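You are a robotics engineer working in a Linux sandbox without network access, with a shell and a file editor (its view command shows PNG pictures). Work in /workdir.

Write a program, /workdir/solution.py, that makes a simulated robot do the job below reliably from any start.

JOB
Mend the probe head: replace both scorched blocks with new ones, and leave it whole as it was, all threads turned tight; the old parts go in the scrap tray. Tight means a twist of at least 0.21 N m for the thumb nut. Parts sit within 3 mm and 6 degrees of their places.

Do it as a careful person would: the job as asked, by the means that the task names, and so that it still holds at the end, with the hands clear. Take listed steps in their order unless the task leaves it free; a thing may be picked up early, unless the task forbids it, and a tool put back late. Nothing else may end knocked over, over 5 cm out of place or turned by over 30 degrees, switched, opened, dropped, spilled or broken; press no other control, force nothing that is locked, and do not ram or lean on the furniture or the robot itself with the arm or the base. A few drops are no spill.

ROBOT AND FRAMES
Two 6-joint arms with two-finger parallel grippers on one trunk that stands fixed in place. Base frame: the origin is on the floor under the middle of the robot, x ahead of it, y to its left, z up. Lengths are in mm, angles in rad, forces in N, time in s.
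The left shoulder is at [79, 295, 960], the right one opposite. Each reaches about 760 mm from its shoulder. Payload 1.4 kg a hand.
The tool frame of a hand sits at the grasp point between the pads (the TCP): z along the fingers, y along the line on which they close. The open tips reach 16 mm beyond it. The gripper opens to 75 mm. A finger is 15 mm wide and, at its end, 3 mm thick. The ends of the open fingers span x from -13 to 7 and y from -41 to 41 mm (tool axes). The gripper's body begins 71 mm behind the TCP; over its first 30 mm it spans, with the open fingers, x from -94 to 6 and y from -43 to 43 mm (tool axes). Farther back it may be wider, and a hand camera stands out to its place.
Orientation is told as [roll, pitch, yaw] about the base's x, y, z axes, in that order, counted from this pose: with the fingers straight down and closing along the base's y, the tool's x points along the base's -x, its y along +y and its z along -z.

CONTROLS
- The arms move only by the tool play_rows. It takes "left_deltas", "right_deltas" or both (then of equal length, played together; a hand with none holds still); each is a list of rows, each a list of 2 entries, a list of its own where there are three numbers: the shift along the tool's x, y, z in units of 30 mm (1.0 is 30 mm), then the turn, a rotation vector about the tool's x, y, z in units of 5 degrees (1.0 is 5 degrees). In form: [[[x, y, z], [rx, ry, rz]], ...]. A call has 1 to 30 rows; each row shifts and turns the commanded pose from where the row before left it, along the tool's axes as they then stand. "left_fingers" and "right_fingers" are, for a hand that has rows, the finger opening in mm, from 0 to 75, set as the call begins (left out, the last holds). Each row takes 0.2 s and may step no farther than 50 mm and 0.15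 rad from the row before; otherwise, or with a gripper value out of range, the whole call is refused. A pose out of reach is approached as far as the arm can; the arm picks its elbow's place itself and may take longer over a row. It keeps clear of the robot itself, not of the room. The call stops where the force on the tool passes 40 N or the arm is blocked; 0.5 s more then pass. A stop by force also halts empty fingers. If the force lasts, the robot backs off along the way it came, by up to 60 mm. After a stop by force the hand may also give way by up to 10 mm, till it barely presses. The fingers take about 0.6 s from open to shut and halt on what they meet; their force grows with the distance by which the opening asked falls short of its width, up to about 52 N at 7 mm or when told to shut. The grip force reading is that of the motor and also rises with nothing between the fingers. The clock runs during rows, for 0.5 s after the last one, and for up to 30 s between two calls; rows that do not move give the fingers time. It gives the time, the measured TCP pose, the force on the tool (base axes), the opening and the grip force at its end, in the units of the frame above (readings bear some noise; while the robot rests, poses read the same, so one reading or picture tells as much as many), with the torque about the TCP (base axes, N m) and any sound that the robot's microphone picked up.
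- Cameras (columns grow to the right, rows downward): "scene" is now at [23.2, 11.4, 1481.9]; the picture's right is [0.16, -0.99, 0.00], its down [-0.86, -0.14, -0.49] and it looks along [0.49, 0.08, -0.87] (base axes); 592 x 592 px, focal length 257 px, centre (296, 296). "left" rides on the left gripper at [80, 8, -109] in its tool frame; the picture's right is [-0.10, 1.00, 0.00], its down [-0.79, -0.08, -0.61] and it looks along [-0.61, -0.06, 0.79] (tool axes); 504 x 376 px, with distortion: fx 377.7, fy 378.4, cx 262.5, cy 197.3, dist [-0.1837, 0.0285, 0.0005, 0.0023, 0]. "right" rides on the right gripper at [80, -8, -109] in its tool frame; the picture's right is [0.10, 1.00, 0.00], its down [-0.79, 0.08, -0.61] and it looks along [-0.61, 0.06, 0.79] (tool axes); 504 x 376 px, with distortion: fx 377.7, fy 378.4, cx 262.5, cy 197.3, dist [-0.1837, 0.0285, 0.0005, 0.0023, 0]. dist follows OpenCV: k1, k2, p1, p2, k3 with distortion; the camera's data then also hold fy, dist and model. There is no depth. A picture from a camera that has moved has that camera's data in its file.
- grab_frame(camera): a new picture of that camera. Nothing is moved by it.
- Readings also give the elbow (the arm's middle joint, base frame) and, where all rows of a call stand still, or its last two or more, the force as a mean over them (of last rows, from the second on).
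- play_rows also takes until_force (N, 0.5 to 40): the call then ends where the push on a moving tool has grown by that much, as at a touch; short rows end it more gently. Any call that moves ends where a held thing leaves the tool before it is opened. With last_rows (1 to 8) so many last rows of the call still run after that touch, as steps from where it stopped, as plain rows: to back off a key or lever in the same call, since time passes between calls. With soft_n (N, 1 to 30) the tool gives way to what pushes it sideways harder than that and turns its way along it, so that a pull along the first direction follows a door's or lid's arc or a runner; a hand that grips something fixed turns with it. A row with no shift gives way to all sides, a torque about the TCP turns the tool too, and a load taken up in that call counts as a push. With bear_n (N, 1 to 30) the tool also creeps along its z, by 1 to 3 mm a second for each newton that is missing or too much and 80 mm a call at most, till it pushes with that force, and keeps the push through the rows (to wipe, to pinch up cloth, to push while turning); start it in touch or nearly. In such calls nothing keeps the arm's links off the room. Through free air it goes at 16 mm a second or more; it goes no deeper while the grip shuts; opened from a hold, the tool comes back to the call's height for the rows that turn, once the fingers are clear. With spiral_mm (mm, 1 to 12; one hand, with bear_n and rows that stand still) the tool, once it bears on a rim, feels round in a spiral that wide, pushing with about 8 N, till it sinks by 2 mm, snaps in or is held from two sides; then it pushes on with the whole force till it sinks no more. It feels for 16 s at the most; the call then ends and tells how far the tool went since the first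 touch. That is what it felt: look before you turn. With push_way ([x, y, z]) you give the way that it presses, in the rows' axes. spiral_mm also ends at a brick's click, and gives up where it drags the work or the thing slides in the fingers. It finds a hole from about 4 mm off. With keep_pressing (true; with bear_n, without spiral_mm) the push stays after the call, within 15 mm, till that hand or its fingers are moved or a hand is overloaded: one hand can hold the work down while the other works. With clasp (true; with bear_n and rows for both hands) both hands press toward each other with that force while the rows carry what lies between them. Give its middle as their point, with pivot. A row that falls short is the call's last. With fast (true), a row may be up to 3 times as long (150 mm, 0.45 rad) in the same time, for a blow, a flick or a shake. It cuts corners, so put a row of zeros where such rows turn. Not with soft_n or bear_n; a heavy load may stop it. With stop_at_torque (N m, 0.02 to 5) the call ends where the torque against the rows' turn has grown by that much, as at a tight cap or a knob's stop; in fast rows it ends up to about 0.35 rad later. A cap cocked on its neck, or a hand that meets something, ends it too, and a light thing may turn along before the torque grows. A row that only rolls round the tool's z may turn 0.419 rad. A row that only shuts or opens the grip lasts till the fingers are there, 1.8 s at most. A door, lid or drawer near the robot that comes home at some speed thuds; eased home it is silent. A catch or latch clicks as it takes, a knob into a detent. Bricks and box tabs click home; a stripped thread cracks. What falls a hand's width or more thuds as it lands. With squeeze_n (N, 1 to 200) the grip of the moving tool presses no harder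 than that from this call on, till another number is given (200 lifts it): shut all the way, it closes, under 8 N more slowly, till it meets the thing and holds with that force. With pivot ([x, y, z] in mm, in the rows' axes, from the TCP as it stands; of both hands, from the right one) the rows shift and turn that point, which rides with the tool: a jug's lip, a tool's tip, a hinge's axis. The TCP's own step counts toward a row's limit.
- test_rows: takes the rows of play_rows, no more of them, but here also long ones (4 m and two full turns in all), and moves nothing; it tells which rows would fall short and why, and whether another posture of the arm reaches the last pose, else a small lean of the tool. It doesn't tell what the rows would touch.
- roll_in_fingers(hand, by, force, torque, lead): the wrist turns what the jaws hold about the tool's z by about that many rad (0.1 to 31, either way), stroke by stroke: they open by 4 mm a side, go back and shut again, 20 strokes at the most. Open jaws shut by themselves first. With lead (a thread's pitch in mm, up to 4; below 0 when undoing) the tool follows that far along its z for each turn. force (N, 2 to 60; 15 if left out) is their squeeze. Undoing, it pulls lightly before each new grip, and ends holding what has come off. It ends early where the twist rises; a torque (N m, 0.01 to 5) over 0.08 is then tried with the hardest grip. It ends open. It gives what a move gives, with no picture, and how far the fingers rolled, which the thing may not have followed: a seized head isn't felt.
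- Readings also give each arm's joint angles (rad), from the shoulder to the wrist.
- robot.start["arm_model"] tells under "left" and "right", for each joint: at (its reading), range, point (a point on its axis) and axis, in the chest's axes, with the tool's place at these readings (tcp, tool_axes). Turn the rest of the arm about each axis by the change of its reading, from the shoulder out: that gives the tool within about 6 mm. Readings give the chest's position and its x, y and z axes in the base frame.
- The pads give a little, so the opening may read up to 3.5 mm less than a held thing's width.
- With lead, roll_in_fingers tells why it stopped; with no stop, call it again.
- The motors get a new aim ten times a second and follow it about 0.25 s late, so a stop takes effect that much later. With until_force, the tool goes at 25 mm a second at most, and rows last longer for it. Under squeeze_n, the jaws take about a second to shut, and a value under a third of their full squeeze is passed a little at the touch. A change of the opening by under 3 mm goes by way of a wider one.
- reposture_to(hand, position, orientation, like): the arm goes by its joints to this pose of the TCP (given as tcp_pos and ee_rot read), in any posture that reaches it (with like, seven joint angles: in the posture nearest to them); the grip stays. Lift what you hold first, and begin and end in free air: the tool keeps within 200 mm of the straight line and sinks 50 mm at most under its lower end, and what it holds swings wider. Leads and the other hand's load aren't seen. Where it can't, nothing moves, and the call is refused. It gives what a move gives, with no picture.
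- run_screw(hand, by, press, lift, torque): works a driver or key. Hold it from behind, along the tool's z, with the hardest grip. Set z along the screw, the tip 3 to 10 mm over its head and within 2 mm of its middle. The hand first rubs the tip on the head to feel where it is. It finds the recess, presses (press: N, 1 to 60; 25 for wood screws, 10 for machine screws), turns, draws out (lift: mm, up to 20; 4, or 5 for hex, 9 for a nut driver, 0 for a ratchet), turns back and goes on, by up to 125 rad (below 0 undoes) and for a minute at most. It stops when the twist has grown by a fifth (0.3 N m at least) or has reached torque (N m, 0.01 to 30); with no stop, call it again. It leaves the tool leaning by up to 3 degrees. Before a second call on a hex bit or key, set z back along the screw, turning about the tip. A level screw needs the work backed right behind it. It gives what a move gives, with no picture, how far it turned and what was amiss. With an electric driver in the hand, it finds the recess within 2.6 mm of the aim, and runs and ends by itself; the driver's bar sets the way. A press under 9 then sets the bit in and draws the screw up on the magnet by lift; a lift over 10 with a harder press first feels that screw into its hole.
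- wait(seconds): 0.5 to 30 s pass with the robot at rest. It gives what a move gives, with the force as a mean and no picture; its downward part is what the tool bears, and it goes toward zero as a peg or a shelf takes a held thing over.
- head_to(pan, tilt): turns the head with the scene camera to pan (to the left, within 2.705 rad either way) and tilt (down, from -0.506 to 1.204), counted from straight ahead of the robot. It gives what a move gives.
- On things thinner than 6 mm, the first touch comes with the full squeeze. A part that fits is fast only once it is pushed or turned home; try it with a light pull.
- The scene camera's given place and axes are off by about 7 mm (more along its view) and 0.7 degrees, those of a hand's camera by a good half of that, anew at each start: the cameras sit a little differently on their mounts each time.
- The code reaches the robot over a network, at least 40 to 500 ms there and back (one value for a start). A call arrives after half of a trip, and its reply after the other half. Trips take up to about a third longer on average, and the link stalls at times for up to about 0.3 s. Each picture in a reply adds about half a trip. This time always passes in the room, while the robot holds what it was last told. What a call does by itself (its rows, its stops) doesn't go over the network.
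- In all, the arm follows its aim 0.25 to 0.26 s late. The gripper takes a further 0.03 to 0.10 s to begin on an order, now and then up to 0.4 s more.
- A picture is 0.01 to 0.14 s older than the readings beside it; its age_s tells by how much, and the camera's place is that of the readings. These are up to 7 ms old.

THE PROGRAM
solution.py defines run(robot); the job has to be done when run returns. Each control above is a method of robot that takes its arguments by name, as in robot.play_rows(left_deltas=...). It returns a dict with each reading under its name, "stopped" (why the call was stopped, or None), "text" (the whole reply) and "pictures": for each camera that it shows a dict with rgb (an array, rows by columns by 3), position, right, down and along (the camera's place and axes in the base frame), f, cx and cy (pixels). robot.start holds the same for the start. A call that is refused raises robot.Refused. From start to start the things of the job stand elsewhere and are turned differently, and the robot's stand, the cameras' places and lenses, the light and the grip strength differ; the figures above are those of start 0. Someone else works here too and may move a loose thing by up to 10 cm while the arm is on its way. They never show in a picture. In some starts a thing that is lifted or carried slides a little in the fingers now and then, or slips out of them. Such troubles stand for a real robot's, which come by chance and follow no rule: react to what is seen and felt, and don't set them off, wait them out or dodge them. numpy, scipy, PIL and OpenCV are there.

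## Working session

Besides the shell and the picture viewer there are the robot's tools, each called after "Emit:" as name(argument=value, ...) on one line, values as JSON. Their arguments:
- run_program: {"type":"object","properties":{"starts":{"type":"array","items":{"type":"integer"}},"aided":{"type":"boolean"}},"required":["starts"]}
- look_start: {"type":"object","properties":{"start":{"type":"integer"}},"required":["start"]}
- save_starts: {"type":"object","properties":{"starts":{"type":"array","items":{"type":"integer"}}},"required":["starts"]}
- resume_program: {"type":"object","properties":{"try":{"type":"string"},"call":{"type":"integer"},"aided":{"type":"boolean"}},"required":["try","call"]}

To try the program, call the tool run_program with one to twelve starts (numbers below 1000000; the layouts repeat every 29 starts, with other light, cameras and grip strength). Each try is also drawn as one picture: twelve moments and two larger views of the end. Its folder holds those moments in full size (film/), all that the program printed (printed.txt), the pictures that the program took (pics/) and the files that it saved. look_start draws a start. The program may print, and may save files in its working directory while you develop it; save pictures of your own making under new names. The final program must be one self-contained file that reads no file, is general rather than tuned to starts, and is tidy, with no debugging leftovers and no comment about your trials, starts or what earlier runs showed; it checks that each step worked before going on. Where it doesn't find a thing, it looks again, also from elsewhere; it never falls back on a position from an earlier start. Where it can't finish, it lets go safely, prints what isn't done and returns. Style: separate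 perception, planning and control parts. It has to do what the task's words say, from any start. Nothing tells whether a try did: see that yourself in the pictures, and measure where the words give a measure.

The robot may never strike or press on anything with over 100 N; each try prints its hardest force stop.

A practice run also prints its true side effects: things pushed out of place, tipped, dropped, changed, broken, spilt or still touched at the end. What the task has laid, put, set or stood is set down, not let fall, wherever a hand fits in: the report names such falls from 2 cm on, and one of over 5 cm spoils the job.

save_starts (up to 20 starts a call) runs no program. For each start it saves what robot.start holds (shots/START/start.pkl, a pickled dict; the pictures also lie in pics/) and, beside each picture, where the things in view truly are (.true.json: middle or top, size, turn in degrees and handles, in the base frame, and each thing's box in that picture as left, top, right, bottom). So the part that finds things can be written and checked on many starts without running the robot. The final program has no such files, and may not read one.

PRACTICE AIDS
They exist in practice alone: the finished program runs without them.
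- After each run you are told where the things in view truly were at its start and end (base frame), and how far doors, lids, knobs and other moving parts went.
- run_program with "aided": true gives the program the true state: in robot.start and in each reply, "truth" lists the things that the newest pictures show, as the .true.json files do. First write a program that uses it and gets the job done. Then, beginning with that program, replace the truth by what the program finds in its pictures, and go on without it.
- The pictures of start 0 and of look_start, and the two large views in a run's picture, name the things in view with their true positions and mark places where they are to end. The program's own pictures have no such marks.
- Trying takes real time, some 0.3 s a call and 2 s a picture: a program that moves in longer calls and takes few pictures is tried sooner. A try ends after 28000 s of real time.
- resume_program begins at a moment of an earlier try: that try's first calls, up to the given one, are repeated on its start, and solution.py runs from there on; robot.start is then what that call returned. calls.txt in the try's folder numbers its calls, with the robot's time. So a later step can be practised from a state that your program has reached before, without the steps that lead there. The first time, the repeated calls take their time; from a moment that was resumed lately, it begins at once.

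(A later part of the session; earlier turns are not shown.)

```bash
cd /workdir && cat src/k_nuts.py src/l_job.py
```

```text
# =============================================================================
# Control, part 4: the thumb nuts
# =============================================================================

STROKE_GRIP, LEAD = 20.0, PITCH / (2 * math.pi)
SEATING_TORQUE, WANTED_TORQUE, LEAST_TORQUE = 0.15, 0.38, 0.29


class Fitter(Handler):
    """Turns the thumb nuts, stroke by stroke about their studs."""

    def ready_strokes(self, nut):
        strokes = plan_strokes(self.models, self.scene, nut)
        if strokes is None:
            raise Trouble(f"no hand can turn the {nut.name}")
        arm = self.arms[strokes.side]
        self.calibrate(arm)
        return arm, plan_strokes([arm.model], self.scene, nut) or strokes

    def swing(self, arm, strokes, bottom, start, end, fingers, offset=np.eye(4), **options):
        """Sets the fingers, then turns the hand about a nut from one yaw to another. Shut, they follow the thread."""
        turns = np.linspace(0, end - start, 2 + int(abs(end - start) / (3 * DEG)))[1:]
        rises = turns * LEAD * (fingers != STROKE_OPENING)
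        way = strokes.tool(bottom + np.outer(rises, UP), start + turns) @ offset
        return arm.follow(way, angle=0.36, pause=1, fingers=fingers, fast=True, **options)

    def stroke(self, arm, strokes, nut, start, end, **options):
        """Grips the nut and turns it. Tells whether the torque ended that."""
        stop = self.swing(arm, strokes, nut.place[:3, 3], start, end, STROKE_GRIP, **options)
        if arm.opening() < 24:
            raise Trouble(f"the fingers have lost the {nut.name}")
        self.check(arm, stop if stop and "torque" not in stop else None)
        self.set_rise(nut, nut.place[2, 3] - nut.seat[2, 3] + LEAD * (strokes.yaw(arm.where()) - start))
        return bool(stop)

    def swing_back(self, arm, strokes, nut, end):
        self.check(arm, self.swing(arm, strokes, nut.place[:3, 3], strokes.yaw(arm.where()), end, STROKE_OPENING))
        arm.anchor()

    @staticmethod
    def set_rise(nut, rise):
        nut.place = shifted(nut.seat, UP * np.clip(rise, 0, THREAD_TOP + 0.5 - NUT_SEAT))

    def see_nut(self, arm, nut):
        """Looks how far above its seat the nut is. Its reckoned height stands unless that is clearly another."""
        reckoned = nut.place[2, 3] - nut.seat[2, 3]
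        rise = nut_rise(self.look(arm, nut), nut.seat, reckoned)
        if rise is not None and abs(rise - reckoned) > 1.6:
            self.set_rise(nut, rise)
        return rise

    def straddle(self, arm, strokes, nut, yaws):
        """Looks at the nut from each of the yaws, and goes down round it at the last."""
        seen = False
        for yaw in yaws:
            self.travel(arm, standoff(strokes.tool(nut.place[:3, 3], yaw), 24), STROKE_OPENING)
            seen |= self.see_nut(arm, nut) is not None
        if not seen:
            nut.state = "lost"
            raise Trouble(f"the {nut.name} is not on its stud")
        tool = strokes.tool(nut.place[:3, 3], yaws[-1])
        self.check(arm, arm.move(shifted(tool, UP * 14), 16))
        arm.settle(shifted(tool, UP * 14), 2.0, 1.5 * DEG, 2, 4.0)
        self.check(arm, arm.nudge(UP * (tool[2, 3] - arm.height()), 9, until_force=14))

    def comes_up(self, arm):
        """Pulls lightly at the gripped nut. If it holds, the pull is taken back."""
        start, command = arm.height(), arm.command
        for pull, least in ((5.5 - min(0.0, arm.lag()[2] + 1), 1.3), (6.5, 5.5)):
            stop = arm.nudge(UP * pull, 8)
            if stop or arm.height() - start < least:
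                arm.glide(command[None], 8)
                return False
        return True

    def unscrew(self, nut):
        """Turns a nut off its stud and stands it on the bench."""
        arm, strokes = self.ready_strokes(nut)
        low, high = strokes.low, strokes.high
        self.straddle(arm, strokes, nut, (high, (low + high) / 2, low))
        nut.secure = False
        for count in range(1, math.ceil(13 * 2 * math.pi / (high - low))):
            self.stroke(arm, strokes, nut, low, high)
            if nut.place[2, 3] > self.scene.head[2, 3] + THREAD_TOP - 1.3 * PITCH:
                hold = inverse(arm.where()) @ nut.place
                if self.comes_up(arm):
                    nut.place = arm.where() @ hold
                    self.grasped(arm, nut, nut.form.size[0])
                    return self.set_aside(arm)
            self.swing_back(arm, strokes, nut, low)
            if count % 4 == 0:
                self.see_nut(arm, nut)
        raise Trouble(f"the {nut.name} does not come off")

    def screw_on(self, nut):
        """Puts a nut on its stud unless it is there already, runs it down and turns it tight."""
        arm, strokes = self.ready_strokes(nut)
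        if nut.state == "fitted":
            self.straddle(arm, strokes, nut, (strokes.low, strokes.high))
        else:
            self.put_on(arm, strokes, nut)
        self.run_down(arm, strokes, nut)
        self.tighten(arm, strokes, nut)

    def put_on(self, arm, strokes, nut):
        """Sets the nut on its stud and turns it by a stroke, until a light pull shows that the thread has caught."""
        stud, top = nut.seat[:3, 3], THREAD_TOP - NUT_SEAT
        seats = planar(stud, np.arange(0, 360, 15) * DEG)
        self.fetch(nut, lambda: (seats, np.zeros(len(seats))), [arm.model], [strokes.tilt])
        for radius in (2.5, 3.5, 5.0, 6.0, 7.0):
            first = strokes.tool(stud, strokes.high)
            seat = upright(stud, yaw_of(first @ arm.hold))
            self.align(arm, seat)
            self.sink(arm, arm.load_place()[2, 3] - seat[2, 3] - nut.form.rim, 2)
            self.circle_round(arm, radius)
            self.swing(arm, strokes, stud + UP * (top - 2.5), strokes.high, strokes.low, None,
                       inverse(first) @ seat @ inverse(arm.hold))
            self.check(arm)
            if not self.comes_up(arm):
                arm.load, nut.state = None, "fitted"
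                self.set_rise(nut, top - LEAD * (strokes.high - strokes.low))
                return self.swing_back(arm, strokes, nut, strokes.high)
        raise Trouble(f"the {nut.name} does not catch its thread")

    def run_down(self, arm, strokes, nut):
        for count in range(1, math.ceil(13 * 2 * math.pi / (strokes.high - strokes.low))):
            stopped = self.stroke(arm, strokes, nut, strokes.high, strokes.low, stop_at_torque=SEATING_TORQUE)
            self.swing_back(arm, strokes, nut, strokes.high)
            if stopped or count % 4 == 1:
                rise = self.see_nut(arm, nut)
                if stopped and (nut.place[2, 3] - nut.seat[2, 3] if rise is None else rise) < 1.6:
                    return self.set_rise(nut, 0)
        raise Trouble(f"the {nut.name} does not come down on the plate")

    def tighten(self, arm, strokes, nut):
        """Turns on in small steps until the twist, beyond what the open hand reads, is well over the one asked."""
        stud, twist = nut.seat[:3, 3], 0.0
        for attempt in range(6):
            yaw = strokes.high - (10 + 7 * attempt) * DEG
            self.swing_back(arm, strokes, nut, strokes.high)
            self.swing_back(arm, strokes, nut, yaw)
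            idle = arm.reading("torque")[2]
            arm.set_fingers(0)
            for step in np.arange(1, 13) * 3 * DEG:
                self.check(arm, arm.move(strokes.tool(stud, yaw - step)))
                twist = max(twist, arm.reading("torque")[2] - idle)
                if twist > WANTED_TORQUE:
                    break
            arm.set_fingers(STROKE_OPENING)
            if twist > (LEAST_TORQUE if attempt else WANTED_TORQUE):
                break
        self.check(arm, arm.nudge(UP * 26, 12))
        rise = self.see_nut(arm, nut)
        nut.secure = twist > LEAST_TORQUE and rise is not None and rise < 1.6
        if not nut.secure:
            raise Trouble(f"the {nut.name} is not down and tight")
# =============================================================================
# The job
# =============================================================================

TRIES_PER_STEP = 5


class Job(Fitter):
    """Works out from the state of the parts which step comes next, and takes it."""

    def __init__(self, robot):
        super().__init__(robot)
        self.plate, self.blocks_known = None, False

    def take_stock(self):
        self.survey()
        scene = self.scene

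        def fitted(name, kind, x, height):
            scene.parts.append(Part(name, kind, scene.seat(x, height), scene.seat(x, height)))
            return scene.parts[-1]

        for end, x in zip(("left", "right"), STUD_X):
            fitted(f"{end} thumb nut", "nut", x, NUT_SEAT)
        for number, x in enumerate(SOCKET_X, 1):
            fitted(f"block from socket {number}", "new", x, BLOCK_SEAT).secure = False
        self.plate = fitted("guard plate", "plate", 0, PLATE_SEAT)
        grip = best_hop(self.models, scene, self.plate, scene.bench_spots(self.plate))
        if grip:
            scene.kept_free = Shape().add(Shape().box(PLATE_SIZE[0] + 20, PLATE_SIZE[1] + 50, 0, 10), grip.target)

    def remove_plate(self):
        self.scene.kept_free = Shape()
        arm = self.pick(self.plate, partial(self.scene.bench_spots, self.plate))
        if arm is None:
            raise Trouble("no hand can take the guard plate")
        self.set_aside(arm)

    def sort_blocks(self):
        """Tells the scorched blocks in the open head from the sound ones."""
        scene, kinds = self.scene, {}
        blocks = scene.those("new", "fitted")
        for _, view in self.views_of(scene.head[:3, 3] + UP * 30, 210, 4):
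            for block in blocks if view.fixed else ():
                kinds[block] = kind_of_block(view, block.seat, scene.obstacles(block)) or kinds.get(block)
            if Counter(kinds.values()) == {"old": 2, "new": len(blocks) - 2}:
                for block in blocks:
                    block.kind, block.secure = kinds[block], True
                self.blocks_known = True
                return
        raise Trouble("the two scorched blocks can't be told from the others")

    def find_spares(self):
        scene = self.scene
        for _, view in self.views_round(scene.trays["green"][:3, 3]):
            self.see_tray("green", view)
            for fit in self.unknown_parts("new", view):
                if scene.tray_at(fit.place[:3, 3]) == "green" or fit.support > 0.6:
                    number = len(scene.those("new")) - 1
                    scene.parts.append(Part(f"spare block {number}", "new", scene.standing(fit.place)))
            if len(scene.those("new", "loose")) >= len(scene.empty_sockets()):
                return
        raise Trouble("not enough spare blocks are to be found")

    def fit_spare(self, spare):
        self.fit(spare, [seat @ upright([0, 0, 0], yaw) for seat in self.scene.empty_sockets() for yaw in (0, math.pi)])

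    def is_mended(self):
        return self.blocks_known and len(self.scene.those("new", "fitted")) == len(SOCKET_X)

    def steps(self):
        """The steps that can be taken now, by name, the most pressing first."""
        if self.plate is None:
            yield "find the probe head and the trays", self.take_stock
            return
        scene, plate = self.scene, self.plate
        for arm in self.arms.values():
            if arm.load:
                yield f"set the {arm.load.name} down", partial(self.set_aside, arm)
                return
        for part in scene.parts:
            if part.state == "lost":
                yield f"find the {part.name}", partial(self.search, part)
        for block in scene.those("old", "fitted", "loose"):
            yield f"scrap the {block.name}", partial(self.scrap, block)
        if self.is_mended():
            if plate.state == "loose":
                yield "put the guard plate back", partial(self.fit, plate, [plate.seat])
            for nut in scene.those("nut", "fitted", "loose"):
                if plate.state == "fitted" and not nut.secure:
                    yield f"screw the {nut.name} on tight", partial(self.screw_on, nut)
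        elif plate.state == "fitted":
            for nut in scene.those("nut", "fitted"):
                yield f"unscrew the {nut.name}", partial(self.unscrew, nut)
            if not scene.those("nut", "fitted"):
                yield "take the guard plate off", self.remove_plate
        elif not self.blocks_known:
            yield "find the scorched blocks", self.sort_blocks
        elif scene.empty_sockets():
            if len(scene.those("new", "loose", "lost")) < len(scene.empty_sockets()):
                yield "find the spare blocks", self.find_spares
            for spare in sorted(scene.those("new", "loose"), key=lambda part: np.linalg.norm(part.place[:2, 3])):
                yield f"fit the {spare.name}", partial(self.fit_spare, spare)

    def not_done(self):
        if self.plate is None:
            return ["the whole job"]
        scene = self.scene
        checks = {"the scorched blocks replaced": self.is_mended(),
                  "the old blocks in the scrap tray": len(scene.those("old", "scrapped")) == 2,
                  "the guard plate in its seat": self.plate.state == "fitted"}
        checks.update({f"the {nut.name} tight": nut.secure for nut in scene.those("nut")})
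        return [name for name, done in checks.items() if not done]

    def attempt(self, name, action):
        """Takes a step, and gets the hands clear if it goes wrong. Tells whether it worked."""
        try:
            action()
            return True
        except Trouble as trouble:
            print(f"Could not {name}: {trouble}.")
        for arm in self.arms.values():
            if self.plate and not arm.parked:
                try:
                    self.come_clear(arm)
                except Trouble as trouble:
                    print(f"Could not get the {arm.side} hand clear: {trouble}.")
        return False

    def lay_down(self, arm):
        """The last resort for a load with no free spot: lowers it where it is until it rests, and lets go."""
        self.sink(arm, limit=80)
        self.let_go(arm, "lost", arm.load_place())

    def work(self):
        taken = Counter()
        while True:
            name, action = next(((name, action) for name, action in self.steps() if taken[name] < TRIES_PER_STEP),
                                (None, None))
            if name is None:
                break
            taken[name] += 1
            self.attempt(name, action)
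        for arm in self.arms.values():
            if arm.load:
                self.attempt(f"lay the {arm.load.name} down", partial(self.lay_down, arm))
            if self.plate:
                self.attempt(f"park the {arm.side} arm", partial(self.park, arm))
        missing = self.not_done()
        print("Not done: " + "; ".join(missing) + "." if missing else "The probe head is mended.")


def run(robot):
    Job(robot).work()
```

```bash
cd /workdir && cat dev/tail.py dev/mock.py dev/build.py dev/dl.py dev/vw.py dev/a_tmp.py; cat dev/tv
```

```text
# ---- dev tracing (not part of the final program) ----
import pickle,traceback,time
np.set_printoptions(suppress=True,precision=2,linewidth=220)
class Rec:
    def __init__(s,r,offset=0): s.r=r;s.start=r.start;s.Refused=r.Refused;s.log=[('start',{},r.start)];s.offset=offset;s.notes={}
    def n(s): return s.offset+len(s.log)-1
    def __getattr__(s,n):
        def f(**k):
            o=getattr(s.r,n)(**k);s.log.append((n,k,o if n=='grab_frame' else {**o,'pictures':{}}));return o
        return f
    def save(s): pickle.dump(s.log,open('log.pkl','wb'));pickle.dump(s.notes,open('notes.pkl','wb'));TR.flush()
TR=open('trace.txt','w')
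def tr(*a): print(*a,file=TR)
def caller():
    skip=('<lambda>','<genexpr>','play','glide','follow','look','work','attempt','run','caller','<module>','go','_play','_look')
    names=[f.name for f in traceback.extract_stack()[::-1] if f.filename==caller.__code__.co_filename and f.name not in skip]
    return '<'.join(names[:4])
_play=Arm.play
def play(a,commands,fingers=None,**k):
    r=_play(a,commands,fingers,**k);o=a.link.readings;lag=a.lag();W=a.where()
    J=a.link.robot.job;H=inverse(J.scene.head) if J.scene else np.eye(4)
    ld='' if not a.load else 'load %s'%(H@W@a.hold)[:3,3].round(1)
    tr(f'[{a.link.robot.n()}] t={o["clock"]:.0f} {a.side[0]} {caller()} n={len(commands)}',f'f={fingers:.0f}' if fingers is not None else '','tcp',(H@W)[:3,3].round(1),'lag',lag[:3].round(1),(lag[3:]/DEG).round(1),'F',np.round(o[a.side+'_ft_force']),'Tz',round(o[a.side+'_torque'][2],2),'w',a.opening(),ld,(r or '')[:40])
    return r
Arm.play=play
_look=Looker.look
def look(J,arm,without=None,free=True):
    before=arm.where();v=_look(J,arm,without,free);R=J.link.robot;d=difference(v.tool,before)
    tr(f'[{R.n()}] LOOK {arm.side[0]} {caller()} fixed={v.fixed}',d[:3].round(1),(d[3:]/DEG).round(2),'tilt',round(math.acos(min(1,-v.tool[2,2]))/DEG))
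    R.notes[R.n()]=dict(side=arm.side,camera=v.camera,tool=v.tool,fixed=v.fixed,tic=arm.tool_in_camera,opening=arm.opening(),load=arm.load and arm.load.kind,hold=arm.hold,head=J.scene.head,parts=[(p.name,p.kind,p.state,p.place.copy(),p.secure,p.seat) for p in J.scene.parts],trays=dict(J.scene.trays),leaflet=J.scene.leaflet,i=len(R.log)-1,caller=caller(),without=without and without.name)
    return v
Looker.look=look
_held=fit_held
def fit_held(view,form,hold):
    h=_held(view,form,hold);d=None if h is None else difference(h,hold)
    tr('      hold',d if d is None else (d[:3].round(1),(d[3:]/DEG).round(1)));return h
_rise=nut_rise
def nut_rise(view,seat,expected):
    r=_rise(view,seat,expected);tr('      rise',r and round(r,1),'reckoned',round(expected,1));return r
_see=Looker.see_part
def see_part(J,arm,part,view):
    before=part.place;z=arm.height();r=_see(J,arm,part,view);d=difference(part.place,before)
    tr('      see',part.name,r,d[:3].round(1),round(d[5]/DEG,1),'dz',round(arm.height()-z,1));return r
Looker.see_part=see_part
def keep(J,name):
    R=J.link.robot;J.link.robot=None;rd=J.link.readings;J.link.readings={k:v for k,v in rd.items() if k not in('pictures',)}
    pickle.dump((J,R.n()),open(f'ck_{R.n()}.pkl','wb'));J.link.robot=R;J.link.readings=rd
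    tr('STEP',name,'from call',R.n(),'t',rd['clock']);TR.flush()
_attempt=Job.attempt
def attempt(J,name,action):
    keep(J,name)
    def traced():
        try: action()
        except Trouble as t: tr('TROUBLE',t);raise
    return _attempt(J,name,traced)
Job.attempt=attempt
import sys as _sys,types as _types
_m=_types.ModuleType('devsol');_sys.modules['devsol']=_m
for _k,_v in list(globals().items()):
    if isinstance(_v,type) and _v.__module__==Job.__module__ and _v is not Job: _v.__module__='devsol';setattr(_m,_k,_v)
Job.__module__='devsol';_m.Job=Job
def begin(robot,ck=None):
    if ck is None:
        R=Rec(robot);J=Job(R)
    else:
        J,n=pickle.load(open(ck,'rb'));R=Rec(robot,n);J.link.robot=R
        for p in J.scene.parts if J.scene else (): p.place=np.array(p.place)
    R.job=J
    return R,J
def run(robot):
    R,J=begin(robot,CK)
    try: J.work()
    finally: R.save()
"""crude offline stand-in for the robot: kinematics, painter's renderer, toy contact. For logic errors only."""
from plan1 import *
RGB=dict(orange=(190,112,38),brass=(150,112,32),beige=(135,130,100),grey=(90,90,90),blue=(30,72,130),bench=(48,74,93),green=(30,82,43),red=(120,30,28),dark=(30,29,28),brown=(52,42,32),white=(150,150,145))
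def prism_faces(outline,lo,hi,col):
    o=np.asarray(outline,float);n=len(o);F=[(np.column_stack([o,[hi]*n]),col),(np.column_stack([o,[lo]*n])[::-1],col)]
    for a,b in zip(o,np.roll(o,-1,0)): F.append((np.array([[*a,lo],[*b,lo],[*b,hi],[*a,hi]]),col))
    return F
def flat(o,z,col): return [(np.column_stack([o,[z]*len(o)]),col)]
def faces(kind):
    if kind=='nut': return [prism_faces(circle(14.8,sides=12),0,17,'brass'),flat(circle(4.3),17.01,'dark')]
    if kind=='plate': return [prism_faces(rectangle(224,52),0,8,'orange')]+[flat(rectangle(25.6,13.6,x),8.01,'dark') for x in SOCKET_X]+[flat(circle(4.4,x),8.01,'dark') for x in STUD_X]
    c='blue' if kind=='new' else 'brown'
    return [prism_faces(rectangle(22,14),0,7,c),prism_faces(rectangle(30,24),7,22.2,c)]+[prism_faces(rectangle(1.5,1.5,x,y),22.2,38,'brass') for x in(-9,-3,3,9) for y in(-3.5,3.5)]
class Refused(Exception): pass
class Mock:
    Refused=Refused
    def __init__(s,start,seed=0,events=None):
        s.d=pickle.load(open(f'/workdir/shots/{start}/start.pkl','rb'));s.S=scene_of(start);s.rng=np.random.default_rng(seed)
        if 'green' not in s.S.trays:
            a,b=[p.place[:3,3] for p in s.S.those('new','loose')];s.S.trays['green']=upright([*((a+b)/2)[:2],720],math.atan2(*(a-b)[1::-1])+math.pi/2)
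        s.M={m.side:m for m in models_of(start)};s.t=0;s.events=events;s.pan=(0,1.0);s.ncalls=0;s.npics=0
        for m in s.M.values(): m.weights=s.rng.normal(size=len(m.weights))*0.8;m.weights[-6:]*=.3
        s.cmd={h:readpose(s.d,h) for h in s.M};s.cur=dict(s.cmd);s.w={h:75. for h in s.M};s.held={h:None for h in s.M};s.T={h:0. for h in s.M}
        s.cam={h:inverse(s.cmd[h])@Picture(s.d['pictures'][h]).given_pose for h in s.M}
        s.camerr={h:pose(s.rng.normal(size=3)*[2,2,4]) for h in s.M}
        for p in s.S.parts: p.thread=p.kind=='nut';p.over=12.
        s.start={**s.d,**s.reply()};s.start['pictures']=s.d['pictures']
    def true(s,h,read=None):
        read=s.cur[h] if read is None else read
        return corrected(read,s.M[h].features(s.M[h].linkage.solve(read)[0])@s.M[h].weights)
    def reply(s,stop=None,text=''):
        o=dict(stopped=stop,text=text,clock=round(s.t,1),pictures={})
        for h in s.M:
            T=s.cur[h];q=s.M[h].linkage.solve(T)[0]
            o.update({h+'_tcp_pos':T[:3,3].round(1).tolist(),h+'_ee_rot':Rotation.from_matrix(T[:3,:3]@FINGERS_DOWN).as_euler('xyz').tolist(),h+'_joint angles':np.insert(q,2,0).tolist(),h+'_gripper_width':round(s.w[h],1),h+'_ft_force':(difference(T,s.cmd[h])[:3]*2.3).round(1).tolist(),h+'_torque':[0,0,s.T[h]],h+'_grasp_force':52.*bool(s.held[h])})
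        return o
    def head_to(s,pan,tilt): s.pan=(pan,tilt);s.t+=1;return s.reply()
    def wait(s,seconds): s.t+=seconds;return s.reply()
    def floor(s,p):
        L=apply(inverse(s.S.head),p.place[:3,3])
        if abs(L[0])<118 and abs(L[1])<50:
            if p.kind=='plate': return 720+(33 if np.hypot(*L[:2])<1.5 else 51)
            if p.kind=='nut': return 720+(49.4 if np.hypot(abs(L[0])-94,L[1])<1.5 else 51)
            return 720+(8 if np.hypot(np.abs(L[0]-np.array(SOCKET_X)).min(),L[1])<1.5 else 15)
        return 720+(4 if s.S.tray_at(p.place[:3,3]) else 0)
    def drop(s,h):
        p=s.held[h][0];s.held[h]=None
        if not p.thread:
            z=s.floor(p)
            if p.place[2,3]-z>3: print('MOCK fall',p.name,round(p.place[2,3]-z,1))
            p.place=upright([*p.place[:2,3],z],yaw_of(p.place))
    def play_rows(s,**k):
        h='left' if 'left_deltas' in k else 'right';rows=k[h+'_deltas'];f=k.get(h+'_fingers');s.ncalls+=1
        if not 1<=len(rows)<=30: raise Refused('rows')
        m=3 if k.get('fast') else 1
        for a,b in rows:
            if np.linalg.norm(a)*30>50*m or np.linalg.norm(b)*5*DEG>.15*m: raise Refused(f'step {np.linalg.norm(a)*30:.0f} {np.linalg.norm(b)*5*DEG:.2f}')
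        if s.events: s.events(s,h)
        s.t+=.7;s.T[h]=0
        if f is not None:
            if s.held[h] and f>s.w[h]+1: s.drop(h)
            if not s.held[h]:
                T=s.true(h);old=s.w[h];s.w[h]=f
                for p in s.S.parts:
                    L=inverse(T)@p.place;c=apply(L,p.form.middle);wd=28.5 if p.kind=='nut' else p.form.size[np.abs(L[1,:3]).argmax()]
                    if np.abs(c-PAD)[[0,2]].max()<11 and abs(c[1])<(old-wd)/2+2 and f<wd<old+1:
                        if p.state=='fitted' and abs(c[1])>3: print('MOCK off-centre grip',p.name,c)
                        L[1,3]-=c[1];s.held[h]=[p,squared(L)];s.w[h]=wd-1;break
        for a,b in rows:
            s.t+=.2;c=s.cmd[h]@pose(np.array(a)*30,turn(np.array(b)*5*DEG))
            if s.M[h].linkage.solve(c)[1]<-.01: s.cmd[h]=s.cur[h];return s.reply(None,'out of reach')
            s.cmd[h]=c;s.cur[h]=c;T=s.true(h)
            if s.held[h]:
                p,L=s.held[h];P=T@L
                if p.thread:
                    d=wrap(yaw_of(P)-yaw_of(p.place));z=p.place[2,3];stud=p.place[:2,3]
                    if d>0 and p.over>0: p.over-=d/DEG
                    else: z+=d*PITCH/2/math.pi
                    if z<761: p.over=max(p.over,0)+(761-z)/PITCH*360;z=761
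                    p.place=upright([*stud,z],yaw_of(P));s.T[h]=max(0,p.over)*.035*(d<0)
                    if np.linalg.norm(P[:2,3]-stud)>4: print('MOCK nut strain',P[:2,3]-stud)
                    s.cur[h]=shifted(c,UP*(z-P[2,3])*.7)
                    if z>769.3: p.thread=False
                    if s.T[h]>k.get('stop_at_torque',9): s.cmd[h]=s.cur[h];return s.reply('the torque grew by the amount asked')
                else:
                    old=p.place;p.place=P;z=s.floor(p)
                    if old[2,3]<z-1: z=old[2,3] if P[2,3]<old[2,3] else -1;z=min(z,s.floor(Part('',p.kind,old)))
                    if P[2,3]<z:
                        s.cur[h]=shifted(c,UP*(z-P[2,3])*.7);p.place=shifted(P,UP*(z-P[2,3]))
                        if p.kind=='nut' and abs(z-769.4)<.01 and wrap(yaw_of(P)-yaw_of(old))<-.05: p.thread=True;p.over=0;p.place=upright([*min((n.seat[:2,3] for n in s.S.those('nut')),key=lambda q:np.linalg.norm(q-P[:2,3])),769.2],yaw_of(P))
            S=s.S;keep=S.parts;S.parts=[q for q in keep if not(s.held[h] and q is s.held[h][0])]
            g=Space(s.M[h],S,s.w[h],s.held[h] and s.held[h][0]).gaps(T[None])[0];S.parts=keep
            if g<-2.5: print('MOCK touch',h,round(g,1),apply(inverse(S.head),T[:3,3]))
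        return s.reply()
    def grab_frame(s,camera):
        s.t+=.2;s.npics+=1;d=dict(s.d['pictures'][camera]);S=s.S
        if camera=='scene':
            A=spins(UP,s.pan[0])@spins([0,1,0],s.pan[1])@np.array([[0,0,1],[-1,0,0],[0,-1,0.]]);given=pose(d['position'],A);C=shifted(given,[4,-3,5])
        else: given=s.cur[camera]@s.cam[camera];C=s.true(camera)@s.cam[camera]@s.camerr[camera]
        d.update(position=given[:3,3],right=given[:3,0],down=given[:3,1],along=given[:3,2])
        pic=Picture(d);Ci=inverse(C);k=2;im=np.full((pic.height*k,pic.width*k,3),(110,108,100),np.uint8)
        def paint(group,P):
            for pts,col in group:
                W=apply(P,pts);n=unit(np.cross(W[1]-W[0],W[2]-W[1]))
                if n@(C[:3,3]-W[0])<=0: continue
                Q=apply(Ci,np.concatenate([np.linspace(a,b,int(np.linalg.norm(b-a)/15)+2) for a,b in zip(W,np.roll(W,-1,0))]))
                cv2.fillPoly(im,[((pic.project(Q)*k+(k-1)/2)*16).astype(np.int32)],tuple(float(c*(.62+.38*n[2]+.1*n[0])) for c in RGB[col]),cv2.LINE_8,4)
        for x in range(-900,470,137):
            for y in range(-200,400,150): paint(flat(rectangle(137,150,x+68.5,y+75),0,'bench'),S.head)
        lo,hi=np.r_[0,LEAFLET_FRONT],np.r_[0,LEAFLET_TOP];hf=np.array([210,0,0]);paint([(np.array([lo-hf,lo+hf,hi+hf,hi-hf]),'white')],S.leaflet)
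        for c,P in S.trays.items():
            l,w,hh=TRAY_SIZES[c];paint(prism_faces(rectangle(l,w),0,hh,c),P)
        for g in(prism_faces(rectangle(280,24),0,3,'grey'),prism_faces(rectangle(236,115,0,-7.5),0,5.7,'grey'),prism_faces(rectangle(236,100),6,15,'beige'),*[flat(rectangle(22.8,14.8,x),15.01,'grey') for x in SOCKET_X],*[prism_faces(circle(8,x),15,33,'grey')+prism_faces(circle(4,x),33,51,'grey') for x in STUD_X]): paint(g,S.head)
        for p in sorted(S.parts,key=lambda p:(round(p.place[2,3]/6),-np.linalg.norm(p.place[:3,3]-C[:3,3]))):
            for i,g in enumerate(faces(p.kind)):
                if not(i==0 and p.kind in('old','new') and abs(p.place[2,3]-728)<1): paint(g,p.place)
        if camera=='scene': paint(prism_faces(rectangle(300,800),870,893,'grey'),np.eye(4))
        else:
            for c,r in finger_polygons(camera,s.w[camera]):
                ring_=np.vstack([c,r,c[:1]]);Q=apply(Ci@s.true(camera),np.concatenate([np.linspace(a,b,6) for a,b in zip(ring_,ring_[1:])]))
                cv2.fillPoly(im,[((pic.project(Q)*k+(k-1)/2)*16).astype(np.int32)],RGB['dark'],cv2.LINE_8,4)
        im=cv2.resize(im,None,fx=1/k,fy=1/k,interpolation=cv2.INTER_AREA)
        d['rgb']=np.clip(im+s.rng.normal(size=im.shape)*1.5,0,255).astype(np.uint8)
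        return dict(stopped=None,text='taken',pictures={camera:d})
    def report(s):
        H=inverse(s.S.head);print('END t',round(s.t),'calls',s.ncalls,'pics',s.npics)
        print('   '+' | '.join(f"{p.name} {'RED' if s.S.tray_at(p.place[:3,3])=='red' else (H@p.place)[:3,3].round().astype(int)}"+(f' T{p.over*.035:.2f}' if p.thread else '') for p in s.S.parts))
if __name__=='__main__':
    import os,importlib.util
    import traceback
    src=open('/workdir/solution.py').read()
    for st in sys.argv[1:]:
        os.makedirs(f'/workdir/v/m/{st}',exist_ok=True);os.chdir(f'/workdir/v/m/{st}');open('sol.py','w').write(src)
        sp=importlib.util.spec_from_file_location('sol',os.path.abspath('sol.py'));m=importlib.util.module_from_spec(sp);sp.loader.exec_module(m)
        R=Mock(int(st)%29,seed=int(st));t0=time.time();print('START',st)
        if os.environ.get('EV'): import events;R.events=events.make(os.environ['EV'],int(st))
        try: m.run(R)
        except Exception: traceback.print_exc(file=sys.stdout)
        R.report();print('cpu',round(time.time()-t0),flush=True)
"""build.py [final | dev [checkpoint] [extra.py]]"""
import glob,sys
s='\n\n'.join(open(f).read() for f in sorted(glob.glob('/workdir/src/[a-z]_*.py')))
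if sys.argv[1]=='dev':
    ck=[a for a in sys.argv[2:] if a.endswith('.pkl')]
    s+=open('/workdir/dev/tail.py').read()+f'CK={("/workdir/"+ck[0] if ck else None)!r}\n'
    for a in sys.argv[2:]:
        if a.endswith('.py'): s+=open(a).read()
open('/workdir/solution.py','w').write(s)
"""dev loader: executes src parts in one namespace"""
import glob,pickle,sys,json,time
for _f in sorted(glob.glob('/workdir/src/[a-z]_*.py')):
    exec(compile(open(_f).read(),_f,'exec'))
sys.path.insert(0,'/workdir/dev')
from mont import mont
np.set_printoptions(suppress=True,precision=2,linewidth=170)
def readpose(o,h): return pose(o[h+'_tcp_pos'],Rotation.from_euler('xyz',o[h+'_ee_rot']).as_matrix()@FINGERS_DOWN)
def draw(pic,items,scale=2,gamma=0.7):
    im=(255*(pic.rgb[...,::-1]/255)**gamma).astype(np.uint8)
    im=cv2.resize(im,None,fx=scale,fy=scale,interpolation=cv2.INTER_CUBIC)
    for shape,place,col in items:
        o=Outline(pic,shape,place)
        for p in o.pixels:
            cv2.circle(im,(int(((p[0]+.5)*scale-.5)*16),int(((p[1]+.5)*scale-.5)*16)),12,col,-1,cv2.LINE_AA,4)
    return im
def logpics(run):
    """(hand, picture data, last readings, truth)"""
    L=pickle.load(open(run+'/log.pkl','rb'));out=[];last=None
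    for n,k,o in L:
        if 'left_tcp_pos' in o: last=o
        if n=='grab_frame': out.append((k['camera'],o['pictures'][k['camera']],last,o.get('truth')))
    return out
def load_ck(path):
    import types
    m=types.ModuleType('devsol');m.__dict__.update(globals());sys.modules['devsol']=m
    return pickle.load(open(path,'rb'))[0]
"""rebuild views of a run from its notes"""
from dl import *
_C={}
def load(run):
    if run not in _C:
        _C.clear();d=run if run.startswith('/') else f'/workdir/runs/{run}'
        _C[run]=(pickle.load(open(d+'/log.pkl','rb')),pickle.load(open(d+'/notes.pkl','rb')))
    return _C[run]
def view(run,n):
    L,N=load(run);k=N[n];o=L[k['i']][2];pic=Picture(o['pictures'][k['side']]);hide_fingers(pic,k['side'],k['opening'],k['tic'])
    v=View(pic,k['camera'],k['tool'],k['fixed']);S=Scene(k['head']);S.trays=dict(k['trays']);S.leaflet=k['leaflet']
    for name,kind,state,place,secure,seat in k['parts']:
        p=Part(name,kind,place,seat);p.state=state;p.secure=secure;S.parts.append(p)
    k['truth']=o.get('truth')
    return v,S,k
def crop(v,items,centre,half=60,scale=4,text='',gamma=.65,mask=False):
    pic=v.picture;c=v.pixels(np.array([centre]))[0][0];x0,y0=(np.rint(c)-half).astype(int)
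    im=(255*(np.clip(pic.rgb[...,::-1],0,255)/255)**gamma).astype(np.uint8)
    if mask: im[pic.hidden]=im[pic.hidden]//2+np.uint8([60,0,60])
    im=cv2.warpAffine(im,np.array([[scale,0,(.5-x0)*scale-.5],[0,scale,(.5-y0)*scale-.5]],float),(2*half*scale,)*2,flags=cv2.INTER_CUBIC)
    for shape,place,col in items:
        for p in Outline(pic,shape,inverse(v.camera)@place).pixels:
            cv2.circle(im,(int(((p[0]-x0+.5)*scale-.5)*16),int(((p[1]-y0+.5)*scale-.5)*16)),18,col,-1,cv2.LINE_AA,4)
    cv2.putText(im,text,(4,14),0,.5,(255,255,255),1,cv2.LINE_AA)
    return im
def sheet(ims,cols,name='a'):
    ims=list(ims)+[ims[0]*0]*(-len(ims)%cols)
    cv2.imwrite(f'/workdir/v/{name}.png',np.vstack([np.hstack(ims[i:i+cols]) for i in range(0,len(ims),cols)]))
from vw import *
NAMES={'nut':'thumb nut','old':'scorched block','new':'probe block','plate':'guard plate'}
def true_head(run):
    L,N=load(run)
    for _,_,o in L:
        for t in o.get('truth') or []:
            if t['name']=='guard plate': return upright([*t['centre'][:2],720],t['yaw']*DEG)
def true_place(k,TH,kind,near):
    c=[t for t in k['truth'] if t['name']==NAMES[kind]]
    if not c: return None,None
    P=[apply(k['head']@inverse(TH),t['centre']) for t in c];i=np.argmin([np.linalg.norm(p-near) for p in P])
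    return P[i],c[i]
if __name__=='__main__':
  for run in sys.argv[1:]:
    L,N=load(run);TH=true_head(run);last=None;h0=None
    for n in N:
        k=N[n]
        if not k['load']: last=None;continue
        v,S,k=view(run,n);form=FORMS[k['load']]
        if last!=k['load']: h0=k['hold']
        first=last!=k['load'];last=k['load']
        if not v.fixed: continue
        mid=UP*form.height/2;P,t=true_place(k,TH,k['load'],apply(v.tool@h0,mid))
        if P is None: continue
        err=lambda h:(inverse(v.tool)[:3,:3]@(apply(v.tool@h,mid)-P)).round(1)
        out=[]
        for sh,tu in(((1.2,.5,.6),(.5,.7,.5)),((2.5,.5,2),(.8,1,.8)),((2.5,.5,2),(.8,3,.8))):
            tw=freedom(inverse(v.camera)@v.tool@pose(PAD),sh,np.array(tu)*DEG)
            f=v.fit_within(form.shape,v.tool@h0,tw);h=inverse(v.tool)@f.place
            out.append(f"{err(h)} {f.support:.2f} {difference(h,h0)[4]/DEG:.1f}")
        print(run[4:],n,k['load'],'*' if first else ' ','tilt',t['tilt'],'lean',round(lean_of(v.tool@h0)/DEG,1),'h0',err(h0),'|',' | '.join(out))
#!/bin/bash
# tv run from to : compact trace
sed -n "$2,$3p" /workdir/runs/$1/trace.txt | sed -E 's/\[ +/[/g; s/ +\]/]/g; s/ +/ /g; s/nudge<//; s/<traced//; s/ t=[0-9]+//; s/\. /  /g; s/\.\]/]/g; s/ +/ /g; s/^(\[[0-9]+\] [lr] [a-z_]+(<[a-z_]+)?)[a-z_<]*/\1/; s/ n=[0-9]+//; s/-0([] ])/0\1/g'
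```

```bash
cd /workdir && ls runs | tail -8; grep -n "STEP\|TROUBLE" runs/016_start0/trace.txt; grep -n "STEP\|TROUBLE" runs/016_start2/trace.txt | head -20; ls runs/016_start16; cat runs/016_start16/printed.txt | tail -15
```

```text
013_start23
013_start8
014_start0
015_start0
016_start0
016_start14
016_start16
016_start2
1:STEP find the probe head and the trays from call 0 t 0.0
4:STEP unscrew the left thumb nut from call 5 t 9.1
67:STEP unscrew the right thumb nut from call 69 t 142.6
135:STEP take the guard plate off from call 138 t 301.5
154:STEP find the scorched blocks from call 157 t 324.8
157:STEP scrap the block from socket 1 from call 160 t 328.5
177:STEP scrap the block from socket 3 from call 180 t 358.9
194:STEP find the spare blocks from call 197 t 382.7
198:STEP fit the spare block 2 from call 201 t 392.2
261:STEP fit the spare block 1 from call 264 t 458.4
315:STEP put the guard plate back from call 318 t 524.9
360:STEP screw the left thumb nut on tight from call 363 t 568.2
447:STEP screw the right thumb nut on tight from call 449 t 711.8
664:STEP park the left arm from call 665 t 1043.2
665:STEP park the right arm from call 665 t 1043.2
1:STEP find the probe head and the trays from call 0 t 0.0
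4:STEP unscrew the left thumb nut from call 5 t 9.4
66:STEP unscrew the right thumb nut from call 69 t 158.4
128:STEP take the guard plate off from call 132 t 301.8
144:STEP find the scorched blocks from call 148 t 326.1
147:STEP scrap the block from socket 1 from call 151 t 329.8
166:STEP scrap the block from socket 3 from call 170 t 362.3
186:STEP find the spare blocks from call 190 t 390.0
190:STEP fit the spare block 1 from call 194 t 399.9
229:STEP fit the spare block 2 from call 233 t 449.8
281:STEP put the guard plate back from call 285 t 512.7
316:STEP screw the left thumb nut on tight from call 320 t 552.9
384:STEP screw the right thumb nut on tight from call 387 t 706.2
562:TROUBLE the right thumb nut does not catch its thread
564:STEP set the right thumb nut down from call 565 t 937.8
576:STEP screw the right thumb nut on tight from call 576 t 953.1
719:TROUBLE the right thumb nut does not catch its thread
721:STEP set the right thumb nut down from call 719 t 1147.3
733:STEP screw the right thumb nut on tight from call 730 t 1164.2
822:TROUBLE the fingers have lost the right thumb nut
calls.txt
ck_0.pkl
ck_118.pkl
ck_129.pkl
ck_145.pkl
ck_151.pkl
ck_171.pkl
ck_189.pkl
ck_192.pkl
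ck_5.pkl
ck_68.pkl
film
film.png
log.pkl
notes.pkl
pics
printed.txt
solution.py
trace.txt
Could not unscrew the right thumb nut: the right hand was stopped: stopped in row 24 (right hand): the held thing left the tool; the commanded pose is now the measured one.
Could not fit the spare block 2: no hand can take the spare block 2 to its place.
Could not fit the spare block 2: no hand can take the spare block 2 to its place.
Could not fit the spare block 2: no hand can take the spare block 2 to its place.
Could not fit the spare block 2: no hand can take the spare block 2 to its place.
Could not fit the spare block 2: no hand can take the spare block 2 to its place.
Could not fit the spare block 1: no hand can take the spare block 1 to its place.
Could not fit the spare block 1: no hand can take the spare block 1 to its place.
Could not fit the spare block 1: no hand can take the spare block 1 to its place.
Could not fit the spare block 1: no hand can take the spare block 1 to its place.
Could not fit the spare block 1: no hand can take the spare block 1 to its place.
Not done: the scorched blocks replaced; the guard plate in its seat; the left thumb nut tight; the right thumb nut tight.
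```

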